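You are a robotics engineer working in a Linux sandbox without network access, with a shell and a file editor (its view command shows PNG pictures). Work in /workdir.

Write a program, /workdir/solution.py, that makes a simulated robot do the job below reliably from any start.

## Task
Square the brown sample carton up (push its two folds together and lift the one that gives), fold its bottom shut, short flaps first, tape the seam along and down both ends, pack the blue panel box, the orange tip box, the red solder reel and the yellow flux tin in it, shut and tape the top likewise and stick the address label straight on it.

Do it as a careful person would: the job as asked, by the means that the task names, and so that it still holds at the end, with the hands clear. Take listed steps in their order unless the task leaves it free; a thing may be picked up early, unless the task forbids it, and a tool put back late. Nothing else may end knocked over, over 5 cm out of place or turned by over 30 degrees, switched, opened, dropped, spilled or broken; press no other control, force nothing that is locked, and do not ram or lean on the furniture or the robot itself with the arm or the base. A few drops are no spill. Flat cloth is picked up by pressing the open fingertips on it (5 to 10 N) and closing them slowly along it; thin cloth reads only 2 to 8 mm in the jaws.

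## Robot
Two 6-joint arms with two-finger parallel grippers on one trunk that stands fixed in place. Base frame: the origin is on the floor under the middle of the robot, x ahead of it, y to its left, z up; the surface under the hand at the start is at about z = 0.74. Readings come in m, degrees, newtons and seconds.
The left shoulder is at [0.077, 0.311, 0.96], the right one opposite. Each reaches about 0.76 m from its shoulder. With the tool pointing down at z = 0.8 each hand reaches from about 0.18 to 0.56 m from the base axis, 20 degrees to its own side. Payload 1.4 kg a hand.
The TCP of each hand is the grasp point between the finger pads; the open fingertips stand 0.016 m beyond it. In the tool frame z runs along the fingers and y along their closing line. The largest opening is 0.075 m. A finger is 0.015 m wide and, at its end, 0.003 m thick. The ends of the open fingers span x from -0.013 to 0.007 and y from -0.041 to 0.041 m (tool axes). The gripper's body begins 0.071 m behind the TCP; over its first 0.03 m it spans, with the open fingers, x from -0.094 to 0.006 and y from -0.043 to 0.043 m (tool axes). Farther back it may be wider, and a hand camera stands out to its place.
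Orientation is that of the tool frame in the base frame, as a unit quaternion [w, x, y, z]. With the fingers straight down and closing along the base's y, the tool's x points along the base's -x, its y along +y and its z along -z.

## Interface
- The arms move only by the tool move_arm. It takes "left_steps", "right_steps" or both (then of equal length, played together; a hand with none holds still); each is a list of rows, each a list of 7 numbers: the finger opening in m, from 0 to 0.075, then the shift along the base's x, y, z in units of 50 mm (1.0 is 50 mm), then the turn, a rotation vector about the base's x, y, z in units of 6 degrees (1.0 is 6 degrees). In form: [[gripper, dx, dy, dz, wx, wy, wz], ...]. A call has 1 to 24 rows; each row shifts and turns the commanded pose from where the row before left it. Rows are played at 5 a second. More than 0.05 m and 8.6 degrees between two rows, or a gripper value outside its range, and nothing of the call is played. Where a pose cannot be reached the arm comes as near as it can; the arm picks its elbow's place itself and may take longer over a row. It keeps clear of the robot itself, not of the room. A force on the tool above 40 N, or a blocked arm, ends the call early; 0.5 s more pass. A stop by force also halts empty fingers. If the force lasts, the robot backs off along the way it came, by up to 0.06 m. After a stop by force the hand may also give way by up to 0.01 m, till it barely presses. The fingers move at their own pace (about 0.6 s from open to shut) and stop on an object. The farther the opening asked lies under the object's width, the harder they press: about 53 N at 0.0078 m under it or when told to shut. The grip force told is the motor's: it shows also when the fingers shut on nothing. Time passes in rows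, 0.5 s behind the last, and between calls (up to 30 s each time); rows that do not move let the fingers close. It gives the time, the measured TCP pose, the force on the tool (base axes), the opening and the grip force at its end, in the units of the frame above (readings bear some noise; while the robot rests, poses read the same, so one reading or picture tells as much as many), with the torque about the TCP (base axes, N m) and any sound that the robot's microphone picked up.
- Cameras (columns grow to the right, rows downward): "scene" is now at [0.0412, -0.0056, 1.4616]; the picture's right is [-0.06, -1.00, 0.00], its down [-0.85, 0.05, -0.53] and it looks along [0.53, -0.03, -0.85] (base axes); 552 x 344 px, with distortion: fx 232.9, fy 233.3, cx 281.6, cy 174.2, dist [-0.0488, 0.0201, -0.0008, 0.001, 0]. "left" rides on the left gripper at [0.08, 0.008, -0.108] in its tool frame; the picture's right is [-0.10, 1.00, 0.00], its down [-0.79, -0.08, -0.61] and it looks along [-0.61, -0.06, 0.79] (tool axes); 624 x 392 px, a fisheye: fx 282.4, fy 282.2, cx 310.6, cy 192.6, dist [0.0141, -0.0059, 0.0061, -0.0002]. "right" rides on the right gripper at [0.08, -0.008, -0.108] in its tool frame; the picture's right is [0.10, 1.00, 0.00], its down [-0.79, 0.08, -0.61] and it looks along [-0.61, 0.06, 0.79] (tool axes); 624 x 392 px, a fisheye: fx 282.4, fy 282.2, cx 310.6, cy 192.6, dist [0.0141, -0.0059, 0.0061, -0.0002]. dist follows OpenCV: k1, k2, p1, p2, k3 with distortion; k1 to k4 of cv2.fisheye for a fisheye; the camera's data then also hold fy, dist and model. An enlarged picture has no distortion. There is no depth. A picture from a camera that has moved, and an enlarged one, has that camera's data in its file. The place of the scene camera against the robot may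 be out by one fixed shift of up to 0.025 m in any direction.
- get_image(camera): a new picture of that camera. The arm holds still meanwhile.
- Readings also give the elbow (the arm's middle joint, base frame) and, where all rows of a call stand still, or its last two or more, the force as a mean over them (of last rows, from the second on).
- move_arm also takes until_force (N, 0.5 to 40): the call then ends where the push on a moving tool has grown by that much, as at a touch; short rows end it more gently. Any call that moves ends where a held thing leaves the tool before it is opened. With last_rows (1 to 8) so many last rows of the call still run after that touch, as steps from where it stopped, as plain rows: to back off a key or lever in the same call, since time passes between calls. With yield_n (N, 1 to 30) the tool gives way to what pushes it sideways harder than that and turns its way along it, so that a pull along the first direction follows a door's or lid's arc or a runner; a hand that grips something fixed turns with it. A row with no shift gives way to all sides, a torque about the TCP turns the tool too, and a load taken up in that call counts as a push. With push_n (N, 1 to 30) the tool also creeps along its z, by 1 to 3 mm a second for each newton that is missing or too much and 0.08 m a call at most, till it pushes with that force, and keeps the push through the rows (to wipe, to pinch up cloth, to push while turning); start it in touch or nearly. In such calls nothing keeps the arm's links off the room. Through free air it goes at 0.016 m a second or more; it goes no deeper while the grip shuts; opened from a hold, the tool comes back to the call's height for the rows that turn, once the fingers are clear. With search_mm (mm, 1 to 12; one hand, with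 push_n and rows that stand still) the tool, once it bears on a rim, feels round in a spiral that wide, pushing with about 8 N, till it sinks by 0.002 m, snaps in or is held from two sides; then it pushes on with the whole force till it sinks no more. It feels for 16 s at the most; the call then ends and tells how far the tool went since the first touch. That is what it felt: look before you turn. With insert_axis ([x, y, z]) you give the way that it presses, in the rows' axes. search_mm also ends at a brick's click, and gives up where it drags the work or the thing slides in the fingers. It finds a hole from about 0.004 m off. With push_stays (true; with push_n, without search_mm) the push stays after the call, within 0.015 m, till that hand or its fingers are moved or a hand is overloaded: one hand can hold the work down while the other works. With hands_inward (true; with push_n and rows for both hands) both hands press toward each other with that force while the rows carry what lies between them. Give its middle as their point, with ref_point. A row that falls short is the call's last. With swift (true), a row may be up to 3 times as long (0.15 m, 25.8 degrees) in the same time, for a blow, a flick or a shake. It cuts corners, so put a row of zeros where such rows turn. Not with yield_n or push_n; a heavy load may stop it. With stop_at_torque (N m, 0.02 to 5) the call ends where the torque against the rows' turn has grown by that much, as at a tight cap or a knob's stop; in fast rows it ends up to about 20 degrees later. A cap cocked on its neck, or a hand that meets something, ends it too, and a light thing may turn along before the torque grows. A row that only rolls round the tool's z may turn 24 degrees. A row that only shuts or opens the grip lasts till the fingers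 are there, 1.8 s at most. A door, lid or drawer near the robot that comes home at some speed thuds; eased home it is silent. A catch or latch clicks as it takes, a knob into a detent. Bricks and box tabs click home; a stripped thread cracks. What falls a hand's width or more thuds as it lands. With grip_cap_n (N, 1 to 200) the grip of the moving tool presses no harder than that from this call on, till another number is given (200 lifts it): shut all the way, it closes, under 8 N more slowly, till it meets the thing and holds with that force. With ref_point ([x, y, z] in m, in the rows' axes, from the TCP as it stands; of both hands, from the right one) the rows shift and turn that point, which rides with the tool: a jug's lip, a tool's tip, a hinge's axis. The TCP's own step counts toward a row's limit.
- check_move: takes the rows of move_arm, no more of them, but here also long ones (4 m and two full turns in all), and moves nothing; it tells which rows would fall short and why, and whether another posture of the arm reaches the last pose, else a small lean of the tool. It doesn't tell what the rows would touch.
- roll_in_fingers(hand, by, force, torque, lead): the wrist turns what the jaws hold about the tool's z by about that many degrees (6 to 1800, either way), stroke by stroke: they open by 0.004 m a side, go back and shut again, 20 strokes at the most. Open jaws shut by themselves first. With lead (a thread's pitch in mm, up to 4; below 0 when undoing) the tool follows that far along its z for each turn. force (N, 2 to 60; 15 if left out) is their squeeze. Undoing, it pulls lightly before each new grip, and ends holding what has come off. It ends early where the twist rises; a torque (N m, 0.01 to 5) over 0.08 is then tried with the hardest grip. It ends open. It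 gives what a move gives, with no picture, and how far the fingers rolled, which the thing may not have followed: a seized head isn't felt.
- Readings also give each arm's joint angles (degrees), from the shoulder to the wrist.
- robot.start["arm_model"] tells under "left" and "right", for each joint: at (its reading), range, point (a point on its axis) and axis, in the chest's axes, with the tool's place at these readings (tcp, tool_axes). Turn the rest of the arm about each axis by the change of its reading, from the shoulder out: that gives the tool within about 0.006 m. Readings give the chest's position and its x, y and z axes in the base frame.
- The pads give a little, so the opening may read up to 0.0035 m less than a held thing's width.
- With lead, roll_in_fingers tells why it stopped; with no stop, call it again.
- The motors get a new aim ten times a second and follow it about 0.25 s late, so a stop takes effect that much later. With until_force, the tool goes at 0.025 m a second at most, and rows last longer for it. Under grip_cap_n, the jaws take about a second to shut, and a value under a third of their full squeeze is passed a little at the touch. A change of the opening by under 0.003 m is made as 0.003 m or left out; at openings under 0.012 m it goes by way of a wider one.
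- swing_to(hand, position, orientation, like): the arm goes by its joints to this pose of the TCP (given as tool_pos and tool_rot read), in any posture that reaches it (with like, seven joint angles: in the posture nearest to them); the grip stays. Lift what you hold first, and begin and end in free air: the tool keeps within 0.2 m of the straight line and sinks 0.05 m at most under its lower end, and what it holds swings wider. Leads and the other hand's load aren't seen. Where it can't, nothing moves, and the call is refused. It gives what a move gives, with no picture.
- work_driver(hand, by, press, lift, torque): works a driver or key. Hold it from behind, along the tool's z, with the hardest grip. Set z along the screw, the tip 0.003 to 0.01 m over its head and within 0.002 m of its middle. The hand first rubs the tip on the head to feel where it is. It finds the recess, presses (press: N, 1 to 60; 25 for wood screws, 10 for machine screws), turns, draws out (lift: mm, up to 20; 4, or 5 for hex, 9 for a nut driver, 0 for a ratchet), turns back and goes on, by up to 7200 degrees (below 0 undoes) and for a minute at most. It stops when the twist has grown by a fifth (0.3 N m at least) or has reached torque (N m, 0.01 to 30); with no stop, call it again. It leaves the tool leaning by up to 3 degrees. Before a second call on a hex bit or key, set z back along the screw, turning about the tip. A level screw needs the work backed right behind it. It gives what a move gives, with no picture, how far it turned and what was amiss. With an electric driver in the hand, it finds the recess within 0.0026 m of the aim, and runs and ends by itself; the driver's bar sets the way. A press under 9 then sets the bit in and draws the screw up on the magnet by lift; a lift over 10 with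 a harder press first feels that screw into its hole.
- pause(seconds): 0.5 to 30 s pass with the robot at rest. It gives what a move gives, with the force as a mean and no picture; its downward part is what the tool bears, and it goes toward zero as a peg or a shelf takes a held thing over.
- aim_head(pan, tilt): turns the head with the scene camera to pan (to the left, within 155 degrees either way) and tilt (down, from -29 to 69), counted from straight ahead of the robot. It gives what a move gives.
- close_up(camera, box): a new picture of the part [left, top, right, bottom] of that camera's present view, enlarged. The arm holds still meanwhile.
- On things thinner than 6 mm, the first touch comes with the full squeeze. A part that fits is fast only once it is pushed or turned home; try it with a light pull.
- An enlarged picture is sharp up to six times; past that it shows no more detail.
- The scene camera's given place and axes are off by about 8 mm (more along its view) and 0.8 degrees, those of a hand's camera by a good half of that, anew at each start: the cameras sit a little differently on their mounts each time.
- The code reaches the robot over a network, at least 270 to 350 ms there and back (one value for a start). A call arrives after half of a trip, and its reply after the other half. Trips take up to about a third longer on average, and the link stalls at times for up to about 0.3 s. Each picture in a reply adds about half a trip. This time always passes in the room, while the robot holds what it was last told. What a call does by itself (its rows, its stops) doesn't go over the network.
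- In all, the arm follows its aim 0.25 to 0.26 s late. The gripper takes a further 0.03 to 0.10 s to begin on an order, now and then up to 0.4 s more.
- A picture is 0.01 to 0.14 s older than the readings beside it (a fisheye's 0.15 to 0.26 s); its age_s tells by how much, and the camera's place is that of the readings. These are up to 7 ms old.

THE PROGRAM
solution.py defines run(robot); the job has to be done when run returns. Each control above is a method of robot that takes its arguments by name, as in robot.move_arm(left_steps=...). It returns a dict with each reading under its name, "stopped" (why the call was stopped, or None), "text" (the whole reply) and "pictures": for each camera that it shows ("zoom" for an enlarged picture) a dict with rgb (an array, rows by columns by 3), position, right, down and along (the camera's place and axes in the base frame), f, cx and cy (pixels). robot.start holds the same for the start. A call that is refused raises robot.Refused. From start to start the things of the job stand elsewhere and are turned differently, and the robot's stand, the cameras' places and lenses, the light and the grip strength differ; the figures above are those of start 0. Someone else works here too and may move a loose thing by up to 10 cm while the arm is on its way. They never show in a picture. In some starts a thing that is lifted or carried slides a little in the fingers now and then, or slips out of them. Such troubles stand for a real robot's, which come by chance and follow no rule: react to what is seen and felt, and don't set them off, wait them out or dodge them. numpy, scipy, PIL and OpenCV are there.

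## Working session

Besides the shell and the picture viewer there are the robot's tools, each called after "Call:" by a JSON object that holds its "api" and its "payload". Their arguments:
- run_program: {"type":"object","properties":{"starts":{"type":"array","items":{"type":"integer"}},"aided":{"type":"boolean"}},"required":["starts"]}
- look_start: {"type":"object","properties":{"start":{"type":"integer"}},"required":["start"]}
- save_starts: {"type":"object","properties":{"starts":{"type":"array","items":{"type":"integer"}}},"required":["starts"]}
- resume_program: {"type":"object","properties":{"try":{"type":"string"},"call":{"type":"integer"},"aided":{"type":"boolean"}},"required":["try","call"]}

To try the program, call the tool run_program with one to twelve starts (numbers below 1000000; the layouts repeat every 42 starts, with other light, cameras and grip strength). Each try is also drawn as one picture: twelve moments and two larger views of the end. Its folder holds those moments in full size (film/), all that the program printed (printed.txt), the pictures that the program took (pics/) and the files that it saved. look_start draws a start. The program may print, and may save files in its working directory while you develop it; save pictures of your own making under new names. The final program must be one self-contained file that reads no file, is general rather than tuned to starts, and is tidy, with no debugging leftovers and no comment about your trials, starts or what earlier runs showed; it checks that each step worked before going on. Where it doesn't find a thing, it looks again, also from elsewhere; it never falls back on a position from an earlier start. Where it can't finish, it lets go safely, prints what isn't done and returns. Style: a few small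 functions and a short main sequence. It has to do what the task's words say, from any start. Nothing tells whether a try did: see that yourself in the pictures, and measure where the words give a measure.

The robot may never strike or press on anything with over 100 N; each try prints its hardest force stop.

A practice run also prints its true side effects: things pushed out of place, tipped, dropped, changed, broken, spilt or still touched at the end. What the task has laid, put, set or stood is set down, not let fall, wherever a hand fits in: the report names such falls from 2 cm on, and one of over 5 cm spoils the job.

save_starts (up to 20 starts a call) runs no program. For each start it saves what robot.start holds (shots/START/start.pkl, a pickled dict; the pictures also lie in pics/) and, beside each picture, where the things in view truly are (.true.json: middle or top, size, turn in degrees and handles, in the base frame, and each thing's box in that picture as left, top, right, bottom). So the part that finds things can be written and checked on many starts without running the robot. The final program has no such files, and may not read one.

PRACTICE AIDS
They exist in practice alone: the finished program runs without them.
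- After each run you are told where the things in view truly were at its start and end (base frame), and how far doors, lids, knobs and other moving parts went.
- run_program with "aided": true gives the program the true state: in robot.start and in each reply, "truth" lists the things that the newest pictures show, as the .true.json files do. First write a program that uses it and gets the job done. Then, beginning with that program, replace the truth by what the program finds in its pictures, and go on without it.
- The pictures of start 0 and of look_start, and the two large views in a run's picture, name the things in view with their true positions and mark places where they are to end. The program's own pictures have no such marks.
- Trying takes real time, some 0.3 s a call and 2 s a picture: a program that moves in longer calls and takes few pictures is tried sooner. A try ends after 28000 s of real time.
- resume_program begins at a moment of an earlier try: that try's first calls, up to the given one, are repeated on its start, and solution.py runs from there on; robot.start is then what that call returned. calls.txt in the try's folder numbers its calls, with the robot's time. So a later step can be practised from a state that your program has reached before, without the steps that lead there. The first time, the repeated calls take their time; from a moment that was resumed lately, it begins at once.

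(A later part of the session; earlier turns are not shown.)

```bash
cd /workdir; cat src/e_bench.py src/m_main.py; cat dev/dbg.py dev/x3.py dev/res dev/mk
```

```text
PARKED = {hand: Aim(vec(.25, .4 * s, .99), leaning(heading(-160 * s))) for hand, s in SIDE.items()}


class Bench:
    """What is known of the table and the things on it."""

    def __init__(self, arms):
        self.arms = arms
        self.fix = np.zeros(6)
        self.kinds = {GUN: Gun(), CARTON: Flat(), FEEDER: Feeder(), **ITEMS}
        self.spots = {}
        self.gun_home = self.gun_rest = None            # where it belongs, and where it waits between the strips
        self.drawings = []                              # the brown patches on the board
        self.furniture = [Box(vec(.5, 0, .72), vec(.5, 1, .1)), Box(vec(.85, 0, .9), vec(.25, .35, .15)),
                          Box(vec(.5, .75, 1), vec(1, .2, 1))]
        self.park()
        arms.call('aim_head', pan=0, tilt=55)
        self.tables = {camera: table_colour(self.picture('get_image', camera=camera)) for camera in ('scene', *SIDE)}
        self.wide()

    def picture(self, name, **arguments):
        return next(iter(self.arms.call(name, **arguments)['pictures'].values()))

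    def wide(self):
        self.whole = View(self.picture('get_image', camera='scene'), self.tables['scene'], self.fix)
        return self.whole

    def close(self, point, half):
        """An enlarged view that reaches `half` above and below the point."""
        size = self.whole.colour.shape[::-1]
        half = vec(1.4, 1) * half * self.whole.matrix[0, 0] / ((point - self.whole.origin) @ self.whole.axes[:, 2])
        middle = np.clip(self.whole.project(point), half, size - half)
        box = [int(edge) for edge in (*(middle - half), *(middle + half))]
        self.detail = View(self.picture('close_up', camera='scene', box=box), self.tables['scene'], self.fix)
        return self.detail

    def from_hand(self, hand):
        return View(self.picture('get_image', camera=hand), self.tables[hand])

    def things(self, *but):
        return [box for name, spot in self.spots.items() if name not in but for box in self.kinds[name].boxes(spot)]

    def obstacles(self, *but):
        return self.furniture + self.things(*but)

    def go(self, stage, *but):
        """Takes the hands through free air to their aims; an idle hand that is in the way is parked first."""
        def apart(hand):
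            return arms.apart(hand, joints(hand, stage[hand]), stage[hand].grip)

        arms, obstacles = self.arms, self.obstacles(*but)
        idle = set(SIDE) - set(arms.load)
        for hand in sorted(stage, key=apart, reverse=True):
            if OTHER[hand] in idle and (apart(hand) < .04 or arms.plan(hand, stage[hand], obstacles) is None):
                arms.travel(OTHER[hand], PARKED[OTHER[hand]], obstacles)
            arms.travel(hand, stage[hand], obstacles)
            idle.discard(hand)

    def park(self, *hands):
        self.go({hand: PARKED[hand] for hand in hands or set(SIDE) - set(self.arms.load)})

    def calibrate(self):
        """Corrects the scene camera's pose by where it sees the fingertips."""
        sightings = []
        for pair in (((.28, .12, .86), (.5, -.1, .86)), ((.5, .1, .86), (.28, -.12, .86)),
                     ((.38, .05, .86), (.44, -.28, .86)), ((.38, .07, .97), (.38, -.07, .97)),
                     ((.5, .2, .89), (.38, -.03, .86))):
            self.go({hand: Aim(vec(*point), leaning(-X, 15, -SIDE[hand] * Y, 35)) for hand, point in zip(SIDE, pair)})
            view = self.close(np.mean(pair, 0), .18)
            for hand, s in SIDE.items():
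                tcp, axes = self.arms.pose(hand)
                sightings.append((view, tcp + vec(.002, .007 * s, 0), axes))     # a leaning hand droops
        self.fix, agreeing = camera_fix(sightings)
        self.park()
        if agreeing < 6:
            raise Trouble('the scene camera does not see the fingertips')

    def survey(self):
        """Finds the table's edges, the board at its back with its drawings, the wall beside it, and all things."""
        top = self.wide().blobs('table', TABLE)[0]
        (self.near, self.right), (far, self.left) = np.percentile(top[:, :2], (.2, 99.8), axis=0)
        self.near += .005
        self.back = far - .21
        self.furniture = [Box(vec(self.near + .35, 0, TABLE - .1), vec(.36, 1, .1)),
                          Box(vec(far, (self.left + self.right) / 2, .9), vec(.21, .24, .16)),
                          Box(vec(.5, self.left + .22, 1), vec(1, .2, 1))]
        patches = self.whole.blobs('card tape orange', TABLE, [Spot(self.back - .5, 0, 0).block(1, 2, 0).corners()])
        self.drawings = [1.2 * patch - .2 * patch.mean(0) for patch in patches]
        for name in self.kinds:
            self.find(name)

    def hiding(self, name):
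        """The outlines of what else is known to stand about."""
        board = self.drawings if name in (CARTON, GUN) else [self.furniture[1].corners()]
        return board + [TRUNK[0].corners()] * (name != CARTON) + [
            solid for other, spot in self.spots.items() if other != name and self.kinds[other].size[2] > .01
            for _, solids in self.kinds[other].looks(spot) for solid in solids]

    def patches(self, name, view):
        """The places on the table where the view shows the thing's colour."""
        kind = self.kinds[name]
        middles = [np.median(patch, 0) for patch in view.blobs(kind.colour, TABLE + .7 * kind.size[2], self.hiding(name))]
        return [Spot(x, y, 0) for x, y, _ in middles if self.near < x < self.back + .1 and self.right < y < self.left][:4]

    def match(self, name, view, guesses):
        """The spot near one of the guesses where the view shows this thing, or None."""
        kind, hiding = self.kinds[name], [] if view.fisheye else self.hiding(name)
        guesses = guesses + [guess._replace(bend=bend) for guess in guesses for bend in kind.bends]
        moves = [(.002, 0, 0, 0), (0, .002, 0, 0), *[(0, 0, .2 / kind.size[0], 0)] * bool(kind.period),
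                 *[(0, 0, 0, 2), (*.005 * heading(guesses[0].yaw)[:2], 0, 2)] * bool(kind.bends)]

        def spot_of(values):
            return Spot(*values[:3], np.clip(values[3], min(kind.bends, default=0), max(kind.bends, default=0)))

        spot = spot_of(view.fit(lambda values: kind.looks(spot_of(values)), guesses, np.array(moves), hiding))
        shares = [[view.share(solids, colours, hiding) for colours in (own, 'table')]
                  for own, solids in kind.looks(spot) if kind.colour in own]
        if view.fisheye:                                # seen from low down, shiny things mirror the table
            return spot if all(own > .15 for own, _ in shares) else None
        return spot if all(own > .2 and own > 2 * table for own, table in shares) and self.misfit(name, spot) < .25 else None

    def misfit(self, name, spot):
        """How badly the last enlarged view agrees with the thing's standing at this spot."""
        return self.detail.misfit(self.kinds[name].looks(spot), self.hiding(name) + [self.furniture[1].corners()])

    def search(self, name, view):
        """Where the thing is in this view, however it is turned, or None."""
        last = self.spots.get(name, Spot(0, 0, -90))
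        most = 30 if name == CARTON and name in self.spots else self.kinds[name].period // 2
        guesses = [Spot(place.x, place.y, last.yaw + turn, last.bend)
                   for place in self.patches(name, view) for turn in range(-most, most + 1, 15)]
        return self.match(name, view, guesses) if guesses else None

    def close_on(self, name, spot):
        size = self.kinds[name].size
        return self.close(spot.at(z=size[2] / 2), .06 + .45 * max(size))

    def sightings(self, name):
        """Tries where the thing was, then all over the table, then again with the arms out of the way."""
        if name in self.spots:
            yield self.match(name, self.close_on(name, self.spots[name]), [self.spots[name]])
            self.wide()
        for _ in range(2):
            for place in self.patches(name, self.whole):
                yield self.search(name, self.close_on(name, place))
            self.park()
            self.wide()

    def find(self, name):
        spot = next(filter(None, self.sightings(name)), None)
        if spot is None:
            raise Trouble('the %s is nowhere to be seen' % name)
        self.spots[name] = spot
        return spot

    def stayed(self, name, spot):
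        """Whether the thing is still at the spot, as far as the hands let that be seen."""
        seen = self.find(name)
        if .012 < seen.apart(spot) < .4 * self.kinds[name].size[0] and self.misfit(name, spot) < self.misfit(name, seen) + .01:
            self.spots[name] = spot
        return self.spots[name].apart(spot) <= .012

    def approach(self, name, plan):
        """Goes to the first stage of plan(spot), afresh if the thing has moved by then. Returns the other stages."""
        for _ in range(4):
            spot = self.spots[name]
            stages = plan(spot)
            self.go(stages[0])
            if self.stayed(name, spot):
                self.go({hand: aim for hand, aim in stages[0].items() if self.arms.aim[hand] is not aim})
                return stages[1:]
        raise Trouble('the %s does not stay in one place' % name)

    def holds(self, spot):
        """Whether the spot is well on the table."""
        return self.near + .06 < spot.x and self.right + .05 < spot.y < self.left - .06

    def room(self, points, *but):
        """How far the points are from the nearest thing."""
        balls = np.c_[points, np.zeros(len(points))]
        return min(box.gap(balls).min() for box in self.furniture[1:] + self.things(*but))


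def drag(bench, name, top, shift, press):
    """A fingertip presses on the thing's own point `top`, and slides the thing along the table."""
    def plan(spot):
        def way(hand, lean, turn):
            out = outward(hand, spot.at())
            aim = touching(spot.at(*top), leaning(spin(2, turn) @ -out, 0, out, lean), -Z)
            return [aim.moved(.05 * Z), aim.moved(.012 * Z), aim.pressing(-press * Z),
                    aim.moved(shift).pressing(-press * Z, .6 * press * unit(shift)),
                    aim.moved(shift).pressing(-press / 3 * Z), aim.moved(shift + .05 * Z)]
        return either(way, bench.obstacles(name), (15, 30, 42, 54, 66), (0, 45, -45))[0]

    near, *stages = bench.approach(name, plan)
    bench.arms.follow(near, within=.003)
    bench.arms.stroke(*stages)
    x, y, *rest = bench.spots[name]
    bench.spots[name] = Spot(x + shift[0], y + shift[1], *rest)
    bench.find(name)


# ---------------------------------------------------------------- the job

def make_room(bench):
    bench.gun_home, bench.gun_rest = bench.spots[GUN], gun_rest(bench)
    move_gun(bench, bench.gun_rest)
    bench.park()
    clear_behind(bench)
    bench.find(CARTON)


def return_gun(bench):
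    """Lays the gun as near to where it was as the hand gets, and drags it the rest of the way."""
    goals = [bench.gun_home._replace(x=bench.gun_home.x + out) for out in np.arange(0, .1, .01)]
    move_gun(bench, next((goal for goal in goals if easiest_hold(bench, goal)[1] > .25), goals[-1]))
    for _ in range(3):
        if norm(shift := bench.gun_home.at() - bench.spots[GUN].at()) > .025:
            drag(bench, GUN, HUB, shift, 12)
    bench.park()


STEPS = [('make room', make_room), ('square the carton up', square_up), ('stand it bottom up', stand_up),
         ('fold the short bottom flaps', fold_short), ('fold the long bottom flaps', fold_long),
         ('tape the bottom', tape_seam), ('turn the carton over', turn_over), ('pack it', pack),
         ('fold the short top flaps', fold_short), ('fold the long top flaps', fold_long),
         ('tape the top', tape_seam), ('stick the label on', stick_label), ('put the tape gun back', return_gun)]


def give_up(bench):
    """Sets down what the hands hold, and takes them clear."""
    arms = bench.arms
    for hand in SIDE:
        with suppress(Trouble, arms.robot.Refused):
            if arms.load.pop(hand, None) is not None:
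                arms.glide({hand: Aim(*arms.pose(hand), 0., NONE).moved(-.25 * Z)}, until_force=8)
            arms.let_go(hand, .06)
    with suppress(Trouble, arms.robot.Refused):
        bench.park()


def run(robot):
    bench = Bench(Arms(robot))
    steps = [('calibrate the camera', Bench.calibrate), ('find all things', Bench.survey), *STEPS]
    for number, (_, step) in enumerate(steps):
        try:
            step(bench)
        except (Trouble, robot.Refused) as trouble:
            give_up(bench)
            print('Stopped because %s. Not done: %s.' % (trouble, ', '.join(what for what, _ in steps[number:])))
            return
    print('The carton is packed, taped and labelled.')


# ---- development hooks
import pickle, time, traceback
np.set_printoptions(precision=4, suppress=True, linewidth=220)
class D: n=0; warn=0; truth={}; fresh={}; pics=[]; hist={}; t=0; keep=0; tag=''
def log(*a):
    s=' '.join(str(np.round(x,4)) if isinstance(x,(np.ndarray,float)) else '(%.3f,%.3f,%.0f,%.0f)'%x if isinstance(x,Spot) else str(x) for x in a)
    open('log.txt','a').write(s+'\n')
def mm(v): return np.round(np.asarray(v)*1000).astype(int)
_call=Arms.call
def call(s,name,**k):
    r=_call(s,name,**k); D.n+=1; D.t=r.get('t',D.t)
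    T={t['name'].replace('brown sample carton','C'):t for t in r.get('truth',[])}
    if r.get('pictures'):
        D.fresh=T; D.truth.update(T)
        if D.keep:
            for pic in r['pictures'].values(): D.pics.append(dict(n=D.n,tag=D.tag,pic=pic,truth=T,reading={k:v for k,v in s.reading.items() if k not in('pictures','text','truth','arm_model')}))
    extra=[l for l in r['text'].split('\n') if not l.startswith(('left_','right_','chest','head','t: ','left joints','right joints','truth','stops so far','hardest press'))]
    if extra and name not in('close_up','get_image') and extra!=['heard: rip']: D.warn+=1; D.warn<40 and log('  !',D.n,name,str(extra).replace('; the commanded pose is now the measured one','').replace(' (the readings are from after the stop)','').replace(', approached as far as the arm can','')[:200])
    return r
Arms.call=call
def st(a,tag=''):
    o=[f'#{D.n} t={D.t}',tag]
    for h in SIDE:
        if h in a.aim: o+=[h[0].upper(),mm(a.point(h,a.aim[h].at)),'e',mm(a.point(h,a.aim[h].at)-a.aim[h].point),'F',np.round(a.reading[h+'_ft_force']).astype(int),'w',a.width(h)]
    log(*o)
def ct():
    c=D.fresh.get('C'); o=[]
    if c: o+=['C',c['centre'],c['yaw'],c['tilt']]
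    o+=[''.join(w[0] for w in k.split()[1:])+'=%d'%t['now'] for k,t in sorted(D.fresh.items()) if 'now' in t]
    log('    true',*o)
def dump(): pickle.dump(D.pics,open('pics.pkl','wb'))
def true_spot(name,T=None):
    T=T or D.truth; t=T.get({CARTON:'C',GUN:'red tape gun'}.get(name,name))
    if not t: return None
    s=Spot(*t['centre'][:2],t['yaw'])
    return s.shifted(.075) if name==CARTON else s
def errors(b):
    o=[]
    for n,s in b.spots.items():
        t=true_spot(n); p=b.kinds[n].period
        o.append(n.split()[-1]+(' ?' if not t else ' %d,%d,%d'%(*mm(s.at()-t.at())[:2],wrap(s.yaw-t.yaw,p) if p else 0)))
    return ' | '.join(o)
def mark(b,name):
    a=b.arms; robot=a.robot; a.robot=None; a.reading={k:v for k,v in a.reading.items() if k not in('pictures','truth','arm_model')}
    w=b.whole; keep=w.colour,w.picture; w.hue=None; w.colour=np.zeros(w.colour.shape,np.uint8); w.picture={k:v for k,v in w.picture.items() if k!='rgb'}
    det=b.__dict__.pop('detail',None)
    import io,zlib
    class P(pickle.Pickler):
        def persistent_id(s,o): return o.__name__ if isinstance(o,type) and globals().get(o.__name__) is o else None
    f=io.BytesIO(); P(f).dump((D.n,b)); D.hist[name]=(D.n,zlib.compress(f.getvalue())); a.robot=robot; w.colour,w.picture=keep; b.detail=det
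    pickle.dump(D.hist,open('state.pkl','wb')); log('== %s  call %d  t=%.0f'%(name,D.n,D.t))
def unmark(blob,robot=None):
    import io,zlib
    class U(pickle.Unpickler):
        def persistent_load(s,n): return globals()[n]
    D.n,b=U(io.BytesIO(zlib.decompress(blob))).load(); b.arms.robot=robot; return b
def carton_truth(b):
    T=D.fresh; k=b.kinds[CARTON]; c=T.get('C')
    if not c: return None
    if isinstance(k,Flat): return true_spot(CARTON,T)
    if isinstance(k,Tube): return Spot(*c['centre'][:2],c['yaw'])
    t=T.get('C inside')
    if k is LYING or k==LYING: return Spot(*c['centre'][:2],wrap(c['yaw']+90,180)-90).shifted(0,-.0375)
    if 'C left wall' in T and 'C right wall' in T:
        l,r=vec(*T['C left wall']['centre']),vec(*T['C right wall']['centre']); return Spot(*((l+r)/2)[:2],angle_of(*(r-l)[:2]))
    if t: return Spot(*t['top'][:2],t['yaw'])
_find=Bench.find
def find(b,name):
    s=_find(b,name); t=carton_truth(b) if name==CARTON else true_spot(name,D.fresh); p=b.kinds[name].period
    o=['#%d t=%.0f'%(D.n,D.t),'find',name.split()[-1],'(%.3f,%.3f,%.0f,%.0f)'%s,'m%.2f'%b.misfit(name,s)]
    if t: o+=['err %d,%d,%d'%(*mm(s.at()-t.at())[:2],wrap(s.yaw-t.yaw,p) if p else 0)]
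    if name==CARTON and D.fresh: o+=['tilt',D.fresh.get('C',{}).get('tilt')]+[''.join(w[0] for w in k.split()[1:])+'=%d'%t['now'] for k,t in sorted(D.fresh.items()) if 'now' in t]
    log(*o); return s
Bench.find=find
_match=Bench.match
def match(b,name,*a):
    s=_match(b,name,*a)
    if s is None: log('   no match',name)
    return s
Bench.match=match
def V(f,v=1):
    def g(b):
        D.verbose=v
        try: f(b)
        finally: D.verbose=0
    return g
_together=together
def together(way,*a,**k):
    r=_together(way,*a,**k)
    if r[1]<.4 and 'at_folds' not in way.__qualname__: log('  low comfort',way.__qualname__.split('.')[0],'%.2f'%r[1])
    return r
_either=either
def either(way,*a,**k):
    r=_either(way,*a,**k)
    if r[1]<.4 and 'grasping' not in way.__qualname__: log('  low comfort',way.__qualname__.split('.')[0],'%.2f'%r[1])
    return r
def peek(b,tag='',point=None,half=.19):
    b.close(b.spots[CARTON].at(z=.1) if point is None else point,half); st(b.arms,tag); ct()
RESUME=None
def steps(robot,STEPS):
    import base64
    global RESUME
    t=time.time(); b=None; names=[n for n,_ in STEPS]
    try:
        if RESUME:
            def off(e):
                r=unmark(base64.b64decode(e[1])).arms.reading
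                return sum(norm(vec(*r[k])-robot.start[k]) for k in('left_tool_pos','right_tool_pos'))+1e-4*abs(r['t']-robot.start.get('t',0))
            RESUME=min(RESUME,key=off)
            b=unmark(base64.b64decode(RESUME[1]),robot); b.arms.reading={**b.arms.reading,**robot.start}; STEPS=STEPS[names.index(RESUME[0])+1:] if RESUME[0] in names else STEPS
        else: b=Bench(Arms(robot)); b.calibrate(); b.survey(); log(b.fix,'edges',mm([b.near,b.back,b.left,b.right])); mark(b,'survey')
        for name,f in STEPS:
            D.tag=name; D.b=b; f(b); mark(b,name)
    except Exception: log(traceback.format_exc()[-700:])
    log('real %.0f sim %.0f calls %d'%(time.time()-t,D.t,D.n)); dump()
def why(hand,aims,obstacles,load=None):
    c=comfort(hand,aims,obstacles,load); i=int(c.argmin()); aim=aims[i]; q=joints(hand,aim); m=np.minimum(q-LOW,HIGH-q)
    if m.min()/14<=c[i]+1e-6: return '%s[%d] %.2f J%d=%.0f'%(hand[0],i,c[i],m.argmin()+1,q[m.argmin()])
    best=min(obstacles+TRUNK,key=lambda box: comfort(hand,[aim],[box],load)[0]+1e-6*(box is not TRUNK[0])); tool=hand_balls(aim.grip)
    if load is not None: tool=np.vstack([tool,load])
    B=arm_balls(hand,q,tool); g=best.gap(B); k=int((g+np.r_[np.full(13,-.03),-np.minimum(.2*(TIP[2]-tool[:,2]),.022)]).argmin())
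    return '%s[%d] %.2f %s gap %d to %s'%(hand[0],i,c[i],'link%d'%k if k<13 else 'tool%s'%mm(tool[k-13,:3]),g[k]*1000,mm(best.middle))
_glide=Arms.glide
def glide(a,*S,**k):
    if D.split and len(S)>1: return all([glide(a,s,**k) for s in S])
    r=_glide(a,*S,**k); s=S[-1]
    if D.verbose>1: D.b.close(D.b.spots[CARTON].at(z=.08),.2)
    if D.verbose:
        o=['#%d'%D.n]
        for h in s: o+=[h[0].upper(),mm(a.point(h,s[h].at)-s[h].point),np.round(a.reading[h+'_ft_force']).astype(int),'w%d'%(a.width(h)*1000)]
        for h in s if D.joints else (): o+=['q',np.round(joints(h,s[h])).astype(int),np.round(np.delete(a.reading[h+'_joint angles'],2)).astype(int),'lead',np.round(a.lead[h],1)]
        if D.verbose>1: o+=[mm(D.fresh.get('C',{}).get('centre',[0,0])[:2]),D.fresh.get('C',{}).get('yaw'),D.fresh.get('C',{}).get('tilt')]+[''.join(w[0] for w in k.split()[1:])+'=%d'%t['now'] for k,t in sorted(D.fresh.items()) if 'now' in t and abs(t['now'])>1.5]
        if D.zs: o+=['%s=%d'%(''.join(w[0] for w in k.split()),round(t['centre'][2]*1000-740)) for k,t in sorted(D.fresh.items()) if k.startswith('C ') and 'centre' in t]
        log(*o)
    return r
Arms.glide=glide; D.verbose=0; D.joints=0; D.split=0; D.zs=0
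def overlay(view,looks,name):
    im=view.picture['rgb'][...,::-1].copy()
    for c,solids in looks:
        for s in solids: cv2.polylines(im,[cv2.convexHull(view.project(s).astype(np.int32))],True,(0,255,0),1)
    cv2.imwrite(name,im)
_fit=View.fit
def fit(v,looks,*a):
    r=_fit(v,looks,*a)
    if 'roller_error' in looks.__qualname__: overlay(v,looks(r),'ov%d.png'%D.n); log('   roller',mm(r[:2]),r[2])
    return r
View.fit=fit
def flip(b): b.spots[CARTON]=b.spots[CARTON].shifted(turn=-180)
def shot(b,half=.13): b.close(b.spots[CARTON].at(z=.12),half); cv2.imwrite('shot%d.png'%D.n,b.detail.picture['rgb'][...,::-1])
_unmark=unmark
def unmark(blob,robot=None):
    b=_unmark(blob,robot); b.__dict__.pop('misfit',0)
    b.kinds.update({k:v for k,v in ITEMS.items()})
    if robot and not hasattr(b,'drawings'):
        b.arms.reading={**b.arms.reading,**robot.start}; b.kinds[GUN]=Gun(); b.gun_rest=b.spots.get(GUN)
        b.drawings=[1.2*p-.2*p.mean(0) for p in b.wide().blobs('card tape orange',TABLE,[Spot(b.back-.5,0,0).block(1,2,0).corners()])]
    if robot and not hasattr(b,'tables'):
        b.tables={'scene':b.table,**{h:table_colour(robot.get_image(camera=h)['pictures'][h]) for h in SIDE}}; D.n+=2
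    return b
_m2=Bench.match
def m2(b,name,view,g):
    s=_m2(b,name,view,g)
    if view.fisheye:
        overlay(view,b.kinds[name].looks(s or g[0]),'ov%d.png'%D.n)
        if s: log('   hand sees',name.split()[0],mm(s.at()-g[0].at())[:2],'%.0f'%(s.yaw-g[0].yaw))
    return s
Bench.match=m2
_lic=lies_in_carton
def lies_in_carton(b,h,name):
    r=_lic(b,h,name); t=D.fresh.get(name); sp=b.spots[CARTON]
    log('   in carton',name.split()[0],r,*([mm((vec(*t['centre'])-sp.at())@sp.axes),'yaw %.0f'%wrap(t['yaw']-sp.yaw,180),'tilt',t.get('tilt')] if t else [])); return r
_taped=taped
def taped(b):
    r=_taped(b); sp=b.spots[CARTON]; v=b.detail
    log('   taped',r,[int(100*min(norm(v.hue_at([on_top(b,sp,x,y)])-v.hue_at([on_top(b,sp,x,s) for s in(-.05,.05)])) for y in(-.011,.011))) for x in np.linspace(-.1,.1,11)]); return r
_g2=Arms.glide
def g2(a,*S,**k):
    n=len(a.sounds); r=_g2(a,*S,**k)
    if D.roll and 'right' in S[-1]:
        aim=S[-1]['right']; sp=D.b.spots[CARTON]; o=on_top(D.b,sp); A=sp.axes; x=[]
        if D.roll>1:
            D.b.close(sp.at(.1,0,D.b.kinds[CARTON].rim),.09); cv2.imwrite('r%d.png'%D.n,D.b.detail.picture['rgb'][...,::-1]); c=carton_truth(D.b); g=D.fresh.get('red tape gun')
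            x=['C',mm((c.at()-sp.at())@A)[:2] if c else '','G',mm((vec(*g['centre'])-o)@A) if g else '']
        log('#%d'%D.n,'aim',mm((aim.point-o)@A),'at',mm((a.point('right',aim.at)-o)@A),'F',np.round(vec(*a.reading['right_ft_force'])@A).astype(int),a.sounds[n:].replace('heard: ',''),*x)
    return r
Arms.glide=g2; D.roll=0; D.rollv=0
_rt=roll_tape
def roll_tape(b,s):
    D.roll=D.rollv
    try: return _rt(b,s)
    finally: D.roll=0
_print=print
def print(*a): log('  PRINT',*a); _print(*a)
_hs=gun_seen
def gun_seen(b,s,h):
    r=_hs(b,s,h); log('   handle seen',mm((r.at()-s.at())@s.axes)[:2]); return r
_stay=Bench.stayed
def stayed(b,n,s):
    r=_stay(b,n,s)
    if b.spots[n] is s: log('   PRINT kept old spot',n,'%.3f'%b.misfit(n,s))
    elif not r: log('   moved',n,mm(b.spots[n].apart(s)),'%.3f'%b.misfit(n,s))
    return r
Bench.stayed=stayed
_sc=scooping
def scooping(b,f):
    r=_sc(b,f)
    if f is not b.spots[FEEDER]: return r
    pass; a=r[0][2]['left'].axes; log('   scoop %.2f'%r[1],'slope %.0f'%np.degrees(np.arccos(abs(a[2,1]))),np.round(r[2].axes[:,(0,2)].T,1)[:,:2].ravel()); return r
_hl=label_in_hand
def label_in_hand(b,h):
    r=_hl(b,h); t=D.fresh.get('address label',{}); cv2.imwrite('label%d.png'%D.n,b.detail.picture['rgb'][...,::-1])
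    log('   label skew in hand',r and (np.round(np.degrees(rotvec(h.axes@r.axes.T))[2],1),mm((h.tcp+h.axes@TIP)-(r.tcp+r.axes@TIP))[1]),t.get('centre'),t.get('yaw',0)+135,t.get('tilt')); return r
_ffg=find_fallen_gun
def find_fallen_gun(b):
    _ffg(b); t=D.fresh.get('red tape gun',{}); log('   PRINT fallen gun',b.kinds[GUN],b.spots[GUN],t.get('centre'),t.get('yaw'),t.get('tilt'))
    cv2.imwrite('gun%d.png'%D.n,b.detail.picture['rgb'][...,::-1])
_sh=shear
def shear(b,s):
    r=_sh(b,s); log('   shear %.1f'%r); return r
NAMES='aside square stand short long tape over pack short2 long2 tape2 label home'.split()
def shots(f):
    def g(b):
        f(b); shot(b,.17)
    return g
_ls=label_skew
def label_skew(b):
    r=_ls(b); t=D.fresh.get('address label'); c=carton_truth(b)
    log('   label skew',r,*(['true',mm((vec(*t['centre'])-c.at())@b.spots[CARTON].axes),'%.1f'%wrap(t['yaw']-D.fresh['C']['yaw'],90)] if t and c else [])); return r
def run(robot):
    steps(robot,[(n,shots(f)) for n,(_,f) in zip(NAMES,STEPS)])
#!/bin/bash
# res "<run prefix>:<mark> ..." <runner files...>: solution.py that goes on from any of these marks
cd /workdir; P=$1; shift
python3 - $P <<'PY'
import sys,pickle,base64,glob
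o=[]
for a in sys.argv[1:]:
    r,m=a.split(':'); R=sorted(glob.glob('runs/'+r+'*'))[0]
    n,blob,*t=pickle.load(open(R+'/state.pkl','rb'))[m]
    o.append((m,base64.b64encode(blob).decode())); print(R,m,'call',n)
open('dev/_state.py','w').write('RESUME=%r\n'%(o,))
PY
dev/mk dev/dbg.py dev/_state.py "$@"
#!/bin/bash
cd /workdir; cat src/*.py "$@" > solution.py; python3 -m py_compile solution.py && python3 dev/names.py solution.py && date +%T
```

```bash
cd /workdir; cat src/f_square.py src/g_carry.py
```

```text
# ---------------------------------------------------------------- squaring the carton up

SLIDE = (37, 100), (0, .1)


def flat_room(bench, spot):
    """How far the flat carton would lie from the nearest thing."""
    grid = np.array(list(product(np.linspace(-.186, .186, 13), np.linspace(-.123, .123, 9), [.01])))
    return bench.room(spot.at() + grid @ spot.axes.T, CARTON)


def at_fold(hand, spot, angle, lean, tilt):
    """The left fingertips at the foot of the opening carton, or the right ones astride its upper right edge.

    The carton slides to the right as it opens, to leave room for its walls to lean over.
    """
    spot = spot.shifted(np.interp(angle, *SLIDE) - np.interp(spot.bend, *SLIDE))
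    inward, away = SIDE[hand] * spot.axes[:, 0], spot.axes[:, 1]
    camera = unit(inward * np.sign(tilt) * np.interp(angle, (16, 50), (.14, 0)) - away)     # the lowest corner leads
    if hand == 'left':
        axes = leaning(camera, tilt, inward, np.interp(angle, (16, 50, 75, 112), (max(lean, 23), 23, 27, 52)))
        return touching(spot.at(-.111, -.01, np.interp(angle, (16, 37, 75), (0, .005, .008))), axes, -Z)
    axes = leaning(camera, tilt, inward, np.interp(angle, (9, 37), (lean, 14)))
    width = np.interp(angle, (37, 87), (.06, .028))
    return Aim(spot.at(.112 + .153 * cos(angle), -.01, .002 + .153 * sin(angle)), axes, width,
               TIP + vec(.007 * np.sign(tilt), -width / 2, 0))


def at_folds(bench, spot):
    """The easiest way for both hands to open the carton; it begins just beside the folds."""
    def way(hand, *style):
        beside = at_fold(hand, spot, spot.bend, *style).moved(-SIDE[hand] * .013 * spot.axes[:, 0])
        angles = (75, 100, 112) if hand == 'left' else (75, 110, 135)
        return [aim.moved(.004 * Z) for aim in (beside, *(at_fold(hand, spot, angle, *style) for angle in angles))]
    return together(way, bench.obstacles(CARTON), (34, 24, 14), (12, -12, 24, 36))


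def place_to_open(bench):
    """The spot near the flat carton's own that leaves most room for it and the hands."""
    spot = bench.spots[CARTON]
    spots = [Spot(x, y, yaw) for x in np.arange(max(.3, bench.near + .1), .53, .02)
             for y in np.arange(-.12, .13, .015) for yaw in range(-115, -59, 10)]

    def score(goal):
        halfway = flat_room(bench, spot.toward(goal, .5))
        on_table = min(goal.at(.2)[0], goal.at(-.2)[0]) - bench.near - .06
        return min(flat_room(bench, goal) / .02, 1) + min(halfway / .04, 0) + min(on_table / .02, 0) - (
            goal.apart(spot) + 1.5 * abs(goal.x - .41) + ((goal.yaw + 83) / 45) ** 2)

    spots = sorted([spot] * int(abs(spot.yaw + 85) < 30) + spots, key=score)[-120:]
    return max(spots, key=lambda goal: score(goal) + 2 * min(at_folds(bench, goal.shifted(-.075))[1], .6) + .1 * (goal is spot))


def drag_flat(bench, goal):
    """Two fingertips press on the flat carton and slide it toward the goal."""
    def plan(spot):
        end = spot.toward(goal, min(1, 60 / (abs(goal.yaw - spot.yaw) + 1)))
        across = heading(-90 - (end.yaw - spot.yaw) / 2 - spot.yaw)[:2] * vec(.11, .08)
        ahead = heading(-spot.yaw)[:2] * np.clip(.36 - spot.x, 0, .09)

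        def way(hand, tilt, turn):
            axes = leaning(heading(180 - SIDE[hand] * turn), tilt)
            place = np.clip(ahead - SIDE[hand] * across, (-.16, -.1), (.16, .1))
            aims = [touching(spot.toward(end, part).at(*place, .008), axes, -Z) for part in (0, .33, .67, 1)]
            pull = unit(aims[-1].point - aims[0].point + 1e-6)
            return [aims[0].moved(.05 * Z), aims[0].pressing(-5 * Z), *(aim.pressing(2 * pull - 5 * Z) for aim in aims[1:]),
                    aims[-1].moved(.05 * Z)]
        return together(way, bench.obstacles(CARTON), (10, 25), (20, 50, 80))[0]

    spot = bench.spots[CARTON]
    bench.arms.stroke(*bench.approach(CARTON, plan))
    bench.spots[CARTON] = spot.toward(goal, min(1, 60 / (abs(goal.yaw - spot.yaw) + 1)))
    bench.find(CARTON)


def lay_out(bench):
    """Brings the flat carton, its print to the right, to where it can be opened."""
    if isinstance(bench.kinds[CARTON], Tube):
        bench.kinds[CARTON], bench.spots[CARTON] = Flat(), bench.spots[CARTON].shifted(.075)._replace(bend=0)
    spot = bench.find(CARTON)
    plain = [bench.detail.share([spot.shifted(turn=turn).box((.04, .17), (-.025, .025), (.007, .008)).corners()], 'card')
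             for turn in (0, 180)]
    if plain[0] > plain[1]:
        bench.spots[CARTON] = spot._replace(yaw=wrap(spot.yaw + 270) - 90)
    for _ in range(6):
        goal = place_to_open(bench)
        if goal.apart(bench.spots[CARTON]) < .012:
            break
        drag_flat(bench, goal)
    bench.kinds[CARTON], bench.spots[CARTON] = Tube(), bench.spots[CARTON].shifted(-.075)


def feel_folds(bench, higher):
    """Puts the fingertips on the folds, and returns a function that gives their aims as the carton opens.

    A flat carton gives only if it is pushed right at its creases, so their height is taken from the table by touch.
    """
    def plan(spot):
        stages, _, chosen = at_folds(bench, spot._replace(bend=spot.bend * (spot.bend > 18)))
        styles.update(chosen)
        return [{hand: aim.moved(height * Z) for hand, aim in stages[0].items()} for height in (.06, .01, -.013)]

    def stage(angle, part=1.):
        """The right hand presses along the wall that it lifts, and the left one bears that."""
        press = part * np.interp(angle, (10, 25, 50, 75, 100), (18, 13, 9, 5.5, 4))
        lift = part * np.interp(angle, (0, 55), (0, 4.5))
        push, drag = spot.axes @ vec(cos(angle), 0, sin(angle)) * -press, spot.axes @ vec(-sin(angle), 0, cos(angle)) * lift
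        left, right = (at_fold(hand, spot, angle, *styles[hand]).moved(rises[hand] * Z) for hand in SIDE)
        return {'left': left.pressing(NONE, -push - drag),
                'right': right.pressing(push, drag)}

    arms, styles = bench.arms, {}
    near, down = bench.approach(CARTON, plan)
    arms.follow(near, within=.003)
    arms.glide(down, step=.004)
    spot = bench.spots[CARTON]
    spot = bench.spots[CARTON] = spot.shifted(-.013)._replace(bend=spot.bend if spot.bend > 18 else 2)
    along = spot.axes[:, 0]
    rises = {hand: arms.point(hand, down[hand].at)[2] - TABLE + rise for hand, rise in zip(SIDE, higher)}
    if spot.bend > 2:
        rises['right'] = -.006
    tips = stage(spot.bend, 0)
    arms.follow({'left': tips['left']}, within=.0015, tries=1 + 3 * (higher[0] > 0))
    arms.follow({'right': tips['right'].moved(.026 * along)}, within=.0015, tries=4)
    arms.glide({'right': tips['right'].moved(-.008 * along)}, step=.004)
    return stage


def open_out(bench, higher):
    """Pushes the folds together, lifts the right one, and holds it past square till the creases have set."""
    def slack(angle, part=1.):
        """Goes on to this angle, and tells how much farther apart the fingertips are than they should be."""
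        tips = stage(angle, part)
        if angle < 40:
            arms.glide(tips, step=.005)
        else:
            arms.follow(tips, within=.008, tries=2, step=.006)
        read = [arms.point(hand, aim.at) for hand, aim in tips.items()]
        return norm(read[0] - read[1]) - norm(tips['left'].point - tips['right'].point)

    def gives():
        if slack(spot.bend, .35) < -.032 or (held := slack(spot.bend, .65)) < -.04:
            return False
        return all(-.03 < slack(angle) - held < .011 + .025 * (angle > 40) for angle in
                   (5, 9, 16, 25, 37, 50, 63, 75, 87, 100, 112) if angle > spot.bend)

    arms, stage = bench.arms, feel_folds(bench, higher)
    spot = bench.spots[CARTON]
    if gives():
        spot = bench.spots[CARTON] = spot.shifted(SLIDE[1][1] - np.interp(spot.bend, *SLIDE))._replace(bend=112)
        arms.glide({'left': arms.aim['left'].pressing(NONE).moved(spot.axes @ vec(-.06, 0, .045))})
        bench.park('left')
        for angle in (120, 127, 131):
            arms.follow({'right': stage(angle)['right']}, within=.008, limit=5, tries=2, step=.008)
        arms.wait(30)
        for angle in (124, 112, 100, 90, 84):
            arms.follow({'right': stage(angle, 0)['right']}, tries=1, step=.008)
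    arms.glide({hand: arms.aim[hand].pressing(NONE) for hand in SIDE}, step=.008)
    for hand in 'right', 'left':
        arms.glide({hand: arms.aim[hand].moved(spot.axes @ vec(-SIDE[hand] * .015, 0, .05))})
    bench.find(CARTON)


def square_up(bench):
    for higher in (0, 0), (.0045, -.0015), (0, -.002), (0, .002), (.0025, 0), (.0065, -.003), (0, .003), (0, 0):
        if bench.spots[CARTON].bend < 18:
            lay_out(bench)
        open_out(bench, higher)
        if bench.spots[CARTON].bend > 72:
            return
    raise Trouble('the carton does not open')


# ---------------------------------------------------------------- moving the squared carton

LYING = Item('card tape', (LENGTH, .175, WIDTH), 180)   # on its side, with the bottom shut


def work_spot(bench, yaw):
    """A place that suits both arms, and where the carton has room to turn."""
    def score(spot):
        return min(bench.room(spot.at(z=.02)[None], CARTON), .19) - .25 * norm(spot.at() - vec(.39, -.02, TABLE))
    return max((Spot(x, y, yaw) for x in np.arange(max(.3, bench.near + .105), .52, .01)
                for y in np.arange(-.12, .12, .01)), key=score)


def pinched(bench, path, half, force):
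    """Stages that carry the carton between two fingertips.

    path lists their middle, the way from left to right, and how far the hands are swung about it.
    """
    def way(hand, lean, tilt, roll):
        def aim(middle, azimuth, swing=0., off=0.):
            inward, away = SIDE[hand] * heading(azimuth), heading(azimuth + 90)
            axes = rot(np.cross(away, Z), tilt + swing) @ leaning(heading(180 + SIDE[hand] * roll), 0, inward, lean)
            return touching(middle - (half + off) * inward, axes, inward).pressing(force * inward * (off == 0))
        return [aim(*path[0], off=.04).moved(.03 * Z), aim(*path[0], off=.012), *(aim(*place) for place in path),
                aim(*path[-1], off=.012), aim(*path[-1], off=.04).moved(.03 * Z)]
    return together(way, bench.obstacles(CARTON), (30, 24), (0, 15, -15, 30, -30, 45, -45), (50, 42, 65))


def carry(bench, plan):
    arms = bench.arms
    near, *path, off, above = bench.approach(CARTON, lambda spot: plan(spot)[0])
    arms.follow(near)
    if arms.stroke(*path):
        arms.follow(path[-1], limit=5, tries=4)         # the soft arms trail behind a heavy carton
        arms.lead = {hand: np.zeros(6) for hand in SIDE}
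        arms.stroke(off, above)


def tip_over(bench):
    """Lifts the carton by its end walls, swings its taped bottom away by a quarter turn, and sets it down."""
    def plan(spot):
        start, end = spot.at(0, -.045, .113), goal.at(0, .025, .123)
        path = [(start + part * (end - start) + rise * (TABLE + .182 - start[2]) * Z,
                 spot.yaw + part * (goal.yaw - spot.yaw), swing)
                for part, rise, swing in ((0, 0, 30), (0, .5, 18), (.2, 1, 0), (.6, 1, -15), (1, .9, -30), (1, .4, -30), (1, 0, -30))]
        return pinched(bench, path, LENGTH / 2, 11)

    standing, goal = bench.kinds[CARTON], work_spot(bench, -90)
    for _ in range(3):
        bring(bench, -90, .03)
        carry(bench, plan)
        bench.kinds[CARTON], bench.spots[CARTON] = LYING, goal
        spot = bench.find(CARTON)
        if bench.detail.share([spot.box((-.1, .1), (.01, .075), (WIDTH, WIDTH)).corners()], 'card tape') < .95:
            return                                      # the printed wall is uppermost
        bench.kinds[CARTON], bench.spots[CARTON] = standing, spot._replace(bend=90)
    raise Trouble('the carton does not tip over')


def stand_up(bench, kind=Sleeve(), bend=90):
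    """Scoops up the near upper flap, carries the carton by it, and tips it over its far lower edge at the work spot."""
    def plan(spot):
        def way(hand, first, skew, last, offset):
            def aim(pitch, slope, width=0., part=0., lift=0.):
                bent = (slope - pitch) * (width == 0) + 4 * part * (width > 0)
                body = spot.toward(goal, part).axes @ spin(0, -pitch)
                foot = (1 - part) * spot.at(lean, (kind.rim + FLAP) / 2, lift) + part * goal.at(0, -WIDTH / 2, lift)
                axes = body @ spin(0, pitch - slope) @ spin(2, -SIDE[hand] * skew) @ frame(Y, -SIDE[hand] * X)
                edge = foot + body @ vec(-SIDE[hand] * offset, -kind.rim - FLAP * cos(bent), .155 + FLAP * sin(bent))
                return Aim(edge, axes, width, vec(0, -SIDE[hand] * width / 2 * (1 - part), -.022))

            start = aim(0, first, .062).opened(.075)
            scoop = [aim(part * first, first, width) for part, width in ((.2, .06), (.5, .04), (.75, .022), (.85, 0))]
            carried = [aim(slope - 4, slope, 0, part, .014) for part, slope in np.linspace((0, first), (1, last), 6)]
            return [start.moved(-.07 * start.axes[:, 2]), start, *scoop, aim(first - 19, first), *carried,
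                    aim(last - 6, last, 0, 1), aim(last, last, .014, 1), aim(90, last, .035, 1)]
        lean = .153 * cos(spot.bend) * (bend == 90)
        return either(way, bench.obstacles(CARTON), (20, 30, 40, 50), (20, 30, 10), (84, 78, 72), (0, .04))[0]

    arms, goal = bench.arms, work_spot(bench, -90)
    for _ in range(4):
        bench.park()
        if isinstance(bench.kinds[CARTON], Tube) and bench.spots[CARTON].bend < 72:
            square_up(bench)
            bench.park()
        stages = bench.approach(CARTON, plan)
        hand, = stages[0]
        arms.follow(stages[0])
        arms.glide(*stages[1:5], step=.008)
        arms.wait(.5)
        if arms.width(hand) > .001 and arms.glide(*stages[5:], step=.01):
            bench.kinds[CARTON], bench.spots[CARTON] = kind, goal._replace(bend=bend)
        arms.let_go(hand, .04)
        bench.find(CARTON)
        if bench.kinds[CARTON] is kind:
            return
    raise Trouble('the carton cannot be stood up')


def turn_over(bench):
    tip_over(bench)
    stand_up(bench, Standing(UPRIGHT, 'short'), 0)


def shear(bench, spot):
    """How far the sleeve's walls are from square, by the upper edges of its ends and the foot of its near wall."""
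    view, short, across = bench.detail, heading(spot.yaw + spot.bend), heading(spot.yaw + spot.bend - 90)
    ends = [view.edge_turn('card tape', spot.at(s * .114, 0, .246), .07 * short, s * across)
            for s in (1, -1) if s * (view.origin - spot.at()) @ across < .095]
    near = -np.sign(short[0])
    foot = view.edge_turn('card tape', spot.at() + near * WIDTH / 2 * short, .1 * spot.axes[:, 0], near * spot.axes[:, 1])
    return spot.bend - 90 + np.mean([turn for turn in ends if turn is not None] or [0]) - (foot or 0)


def true_up(bench):
    """Open jaws astride the two sharper corners press them together, under the camera, till the walls are square."""
    def plan(spot):
        def way(hand, flip, lean):
            wall = -SIDE[hand] * spot.axes[:, 0], -SIDE[hand] * sense * heading(spot.yaw + spot.bend)
            corner, out = spot.at(z=.22) + (LENGTH * wall[0] + WIDTH * wall[1]) / 2, unit(wall[0] + wall[1])
            aim = Aim(corner, leaning(flip * out, 0, outward(hand, corner), lean), .04)
            return [aim.moved(.012 * out + .06 * Z), aim.moved(.012 * out), aim.moved(-.035 * out)]
        return together(way, bench.obstacles(CARTON), (1, -1), (30, 20, 40))[0]

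    arms = bench.arms
    for _ in range(4):
        off = shear(bench, bench.find(CARTON))
        if abs(off) < 2.3:
            return
        sense = -np.sign(off)
        stage, _ = bench.approach(CARTON, plan)
        arms.follow(stage)
        inward, step, spot = unit(stage['right'].point - stage['left'].point), .012, bench.spots[CARTON]
        for _ in range(25):
            stage = {hand: aim.moved(SIDE[hand] * step * inward) for hand, aim in stage.items()}
            spot = arms.glide(stage, step=.005) and bench.match(CARTON, bench.close_on(CARTON, spot), [spot])
            if not spot or (off := -sense * shear(bench, spot)) < 1:
                break
            step = np.clip(.0007 * off, .0015, .006)
        arms.glide(*({hand: aim.moved(-SIDE[hand] * .02 * inward + rise * Z) for hand, aim in stage.items()} for rise in (0, .07)))
    raise Trouble('the carton does not stay square')


def bring(bench, yaw, within=.018):
    """Slides and turns the standing carton to the work spot, at this yaw."""
    force = 6 if isinstance(bench.kinds[CARTON], Sleeve) else 9
    for _ in range(7):
        goal = work_spot(bench, yaw)
        if bench.spots[CARTON].apart(goal) < within:
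            return

        def stroke(spot):
            sense = np.sign(goal.yaw - spot.yaw)
            azimuth = wrap(spot.yaw + 88 + 8 * sense, 90) - 88 - 8 * sense
            turn = np.clip(goal.yaw - spot.yaw, -138 - azimuth, -36 - azimuth)
            return azimuth, goal._replace(yaw=spot.yaw + turn, bend=spot.bend)

        def plan(spot):
            azimuth, end = stroke(spot)
            places = [spot.toward(end, part) for part in np.linspace(0, 1, 7)]
            path = [(place.at(z=bench.kinds[CARTON].rim - .025 + .004 * (place is not places[0])),
                     azimuth + place.yaw - spot.yaw) for place in places]
            return pinched(bench, path, LENGTH / 2 if abs(sin(azimuth - spot.yaw)) < .5 else WIDTH / 2, force)

        carry(bench, plan)
        bench.spots[CARTON] = stroke(bench.spots[CARTON])[1]
        bench.find(CARTON)
    raise Trouble('the carton does not come to its place')
```

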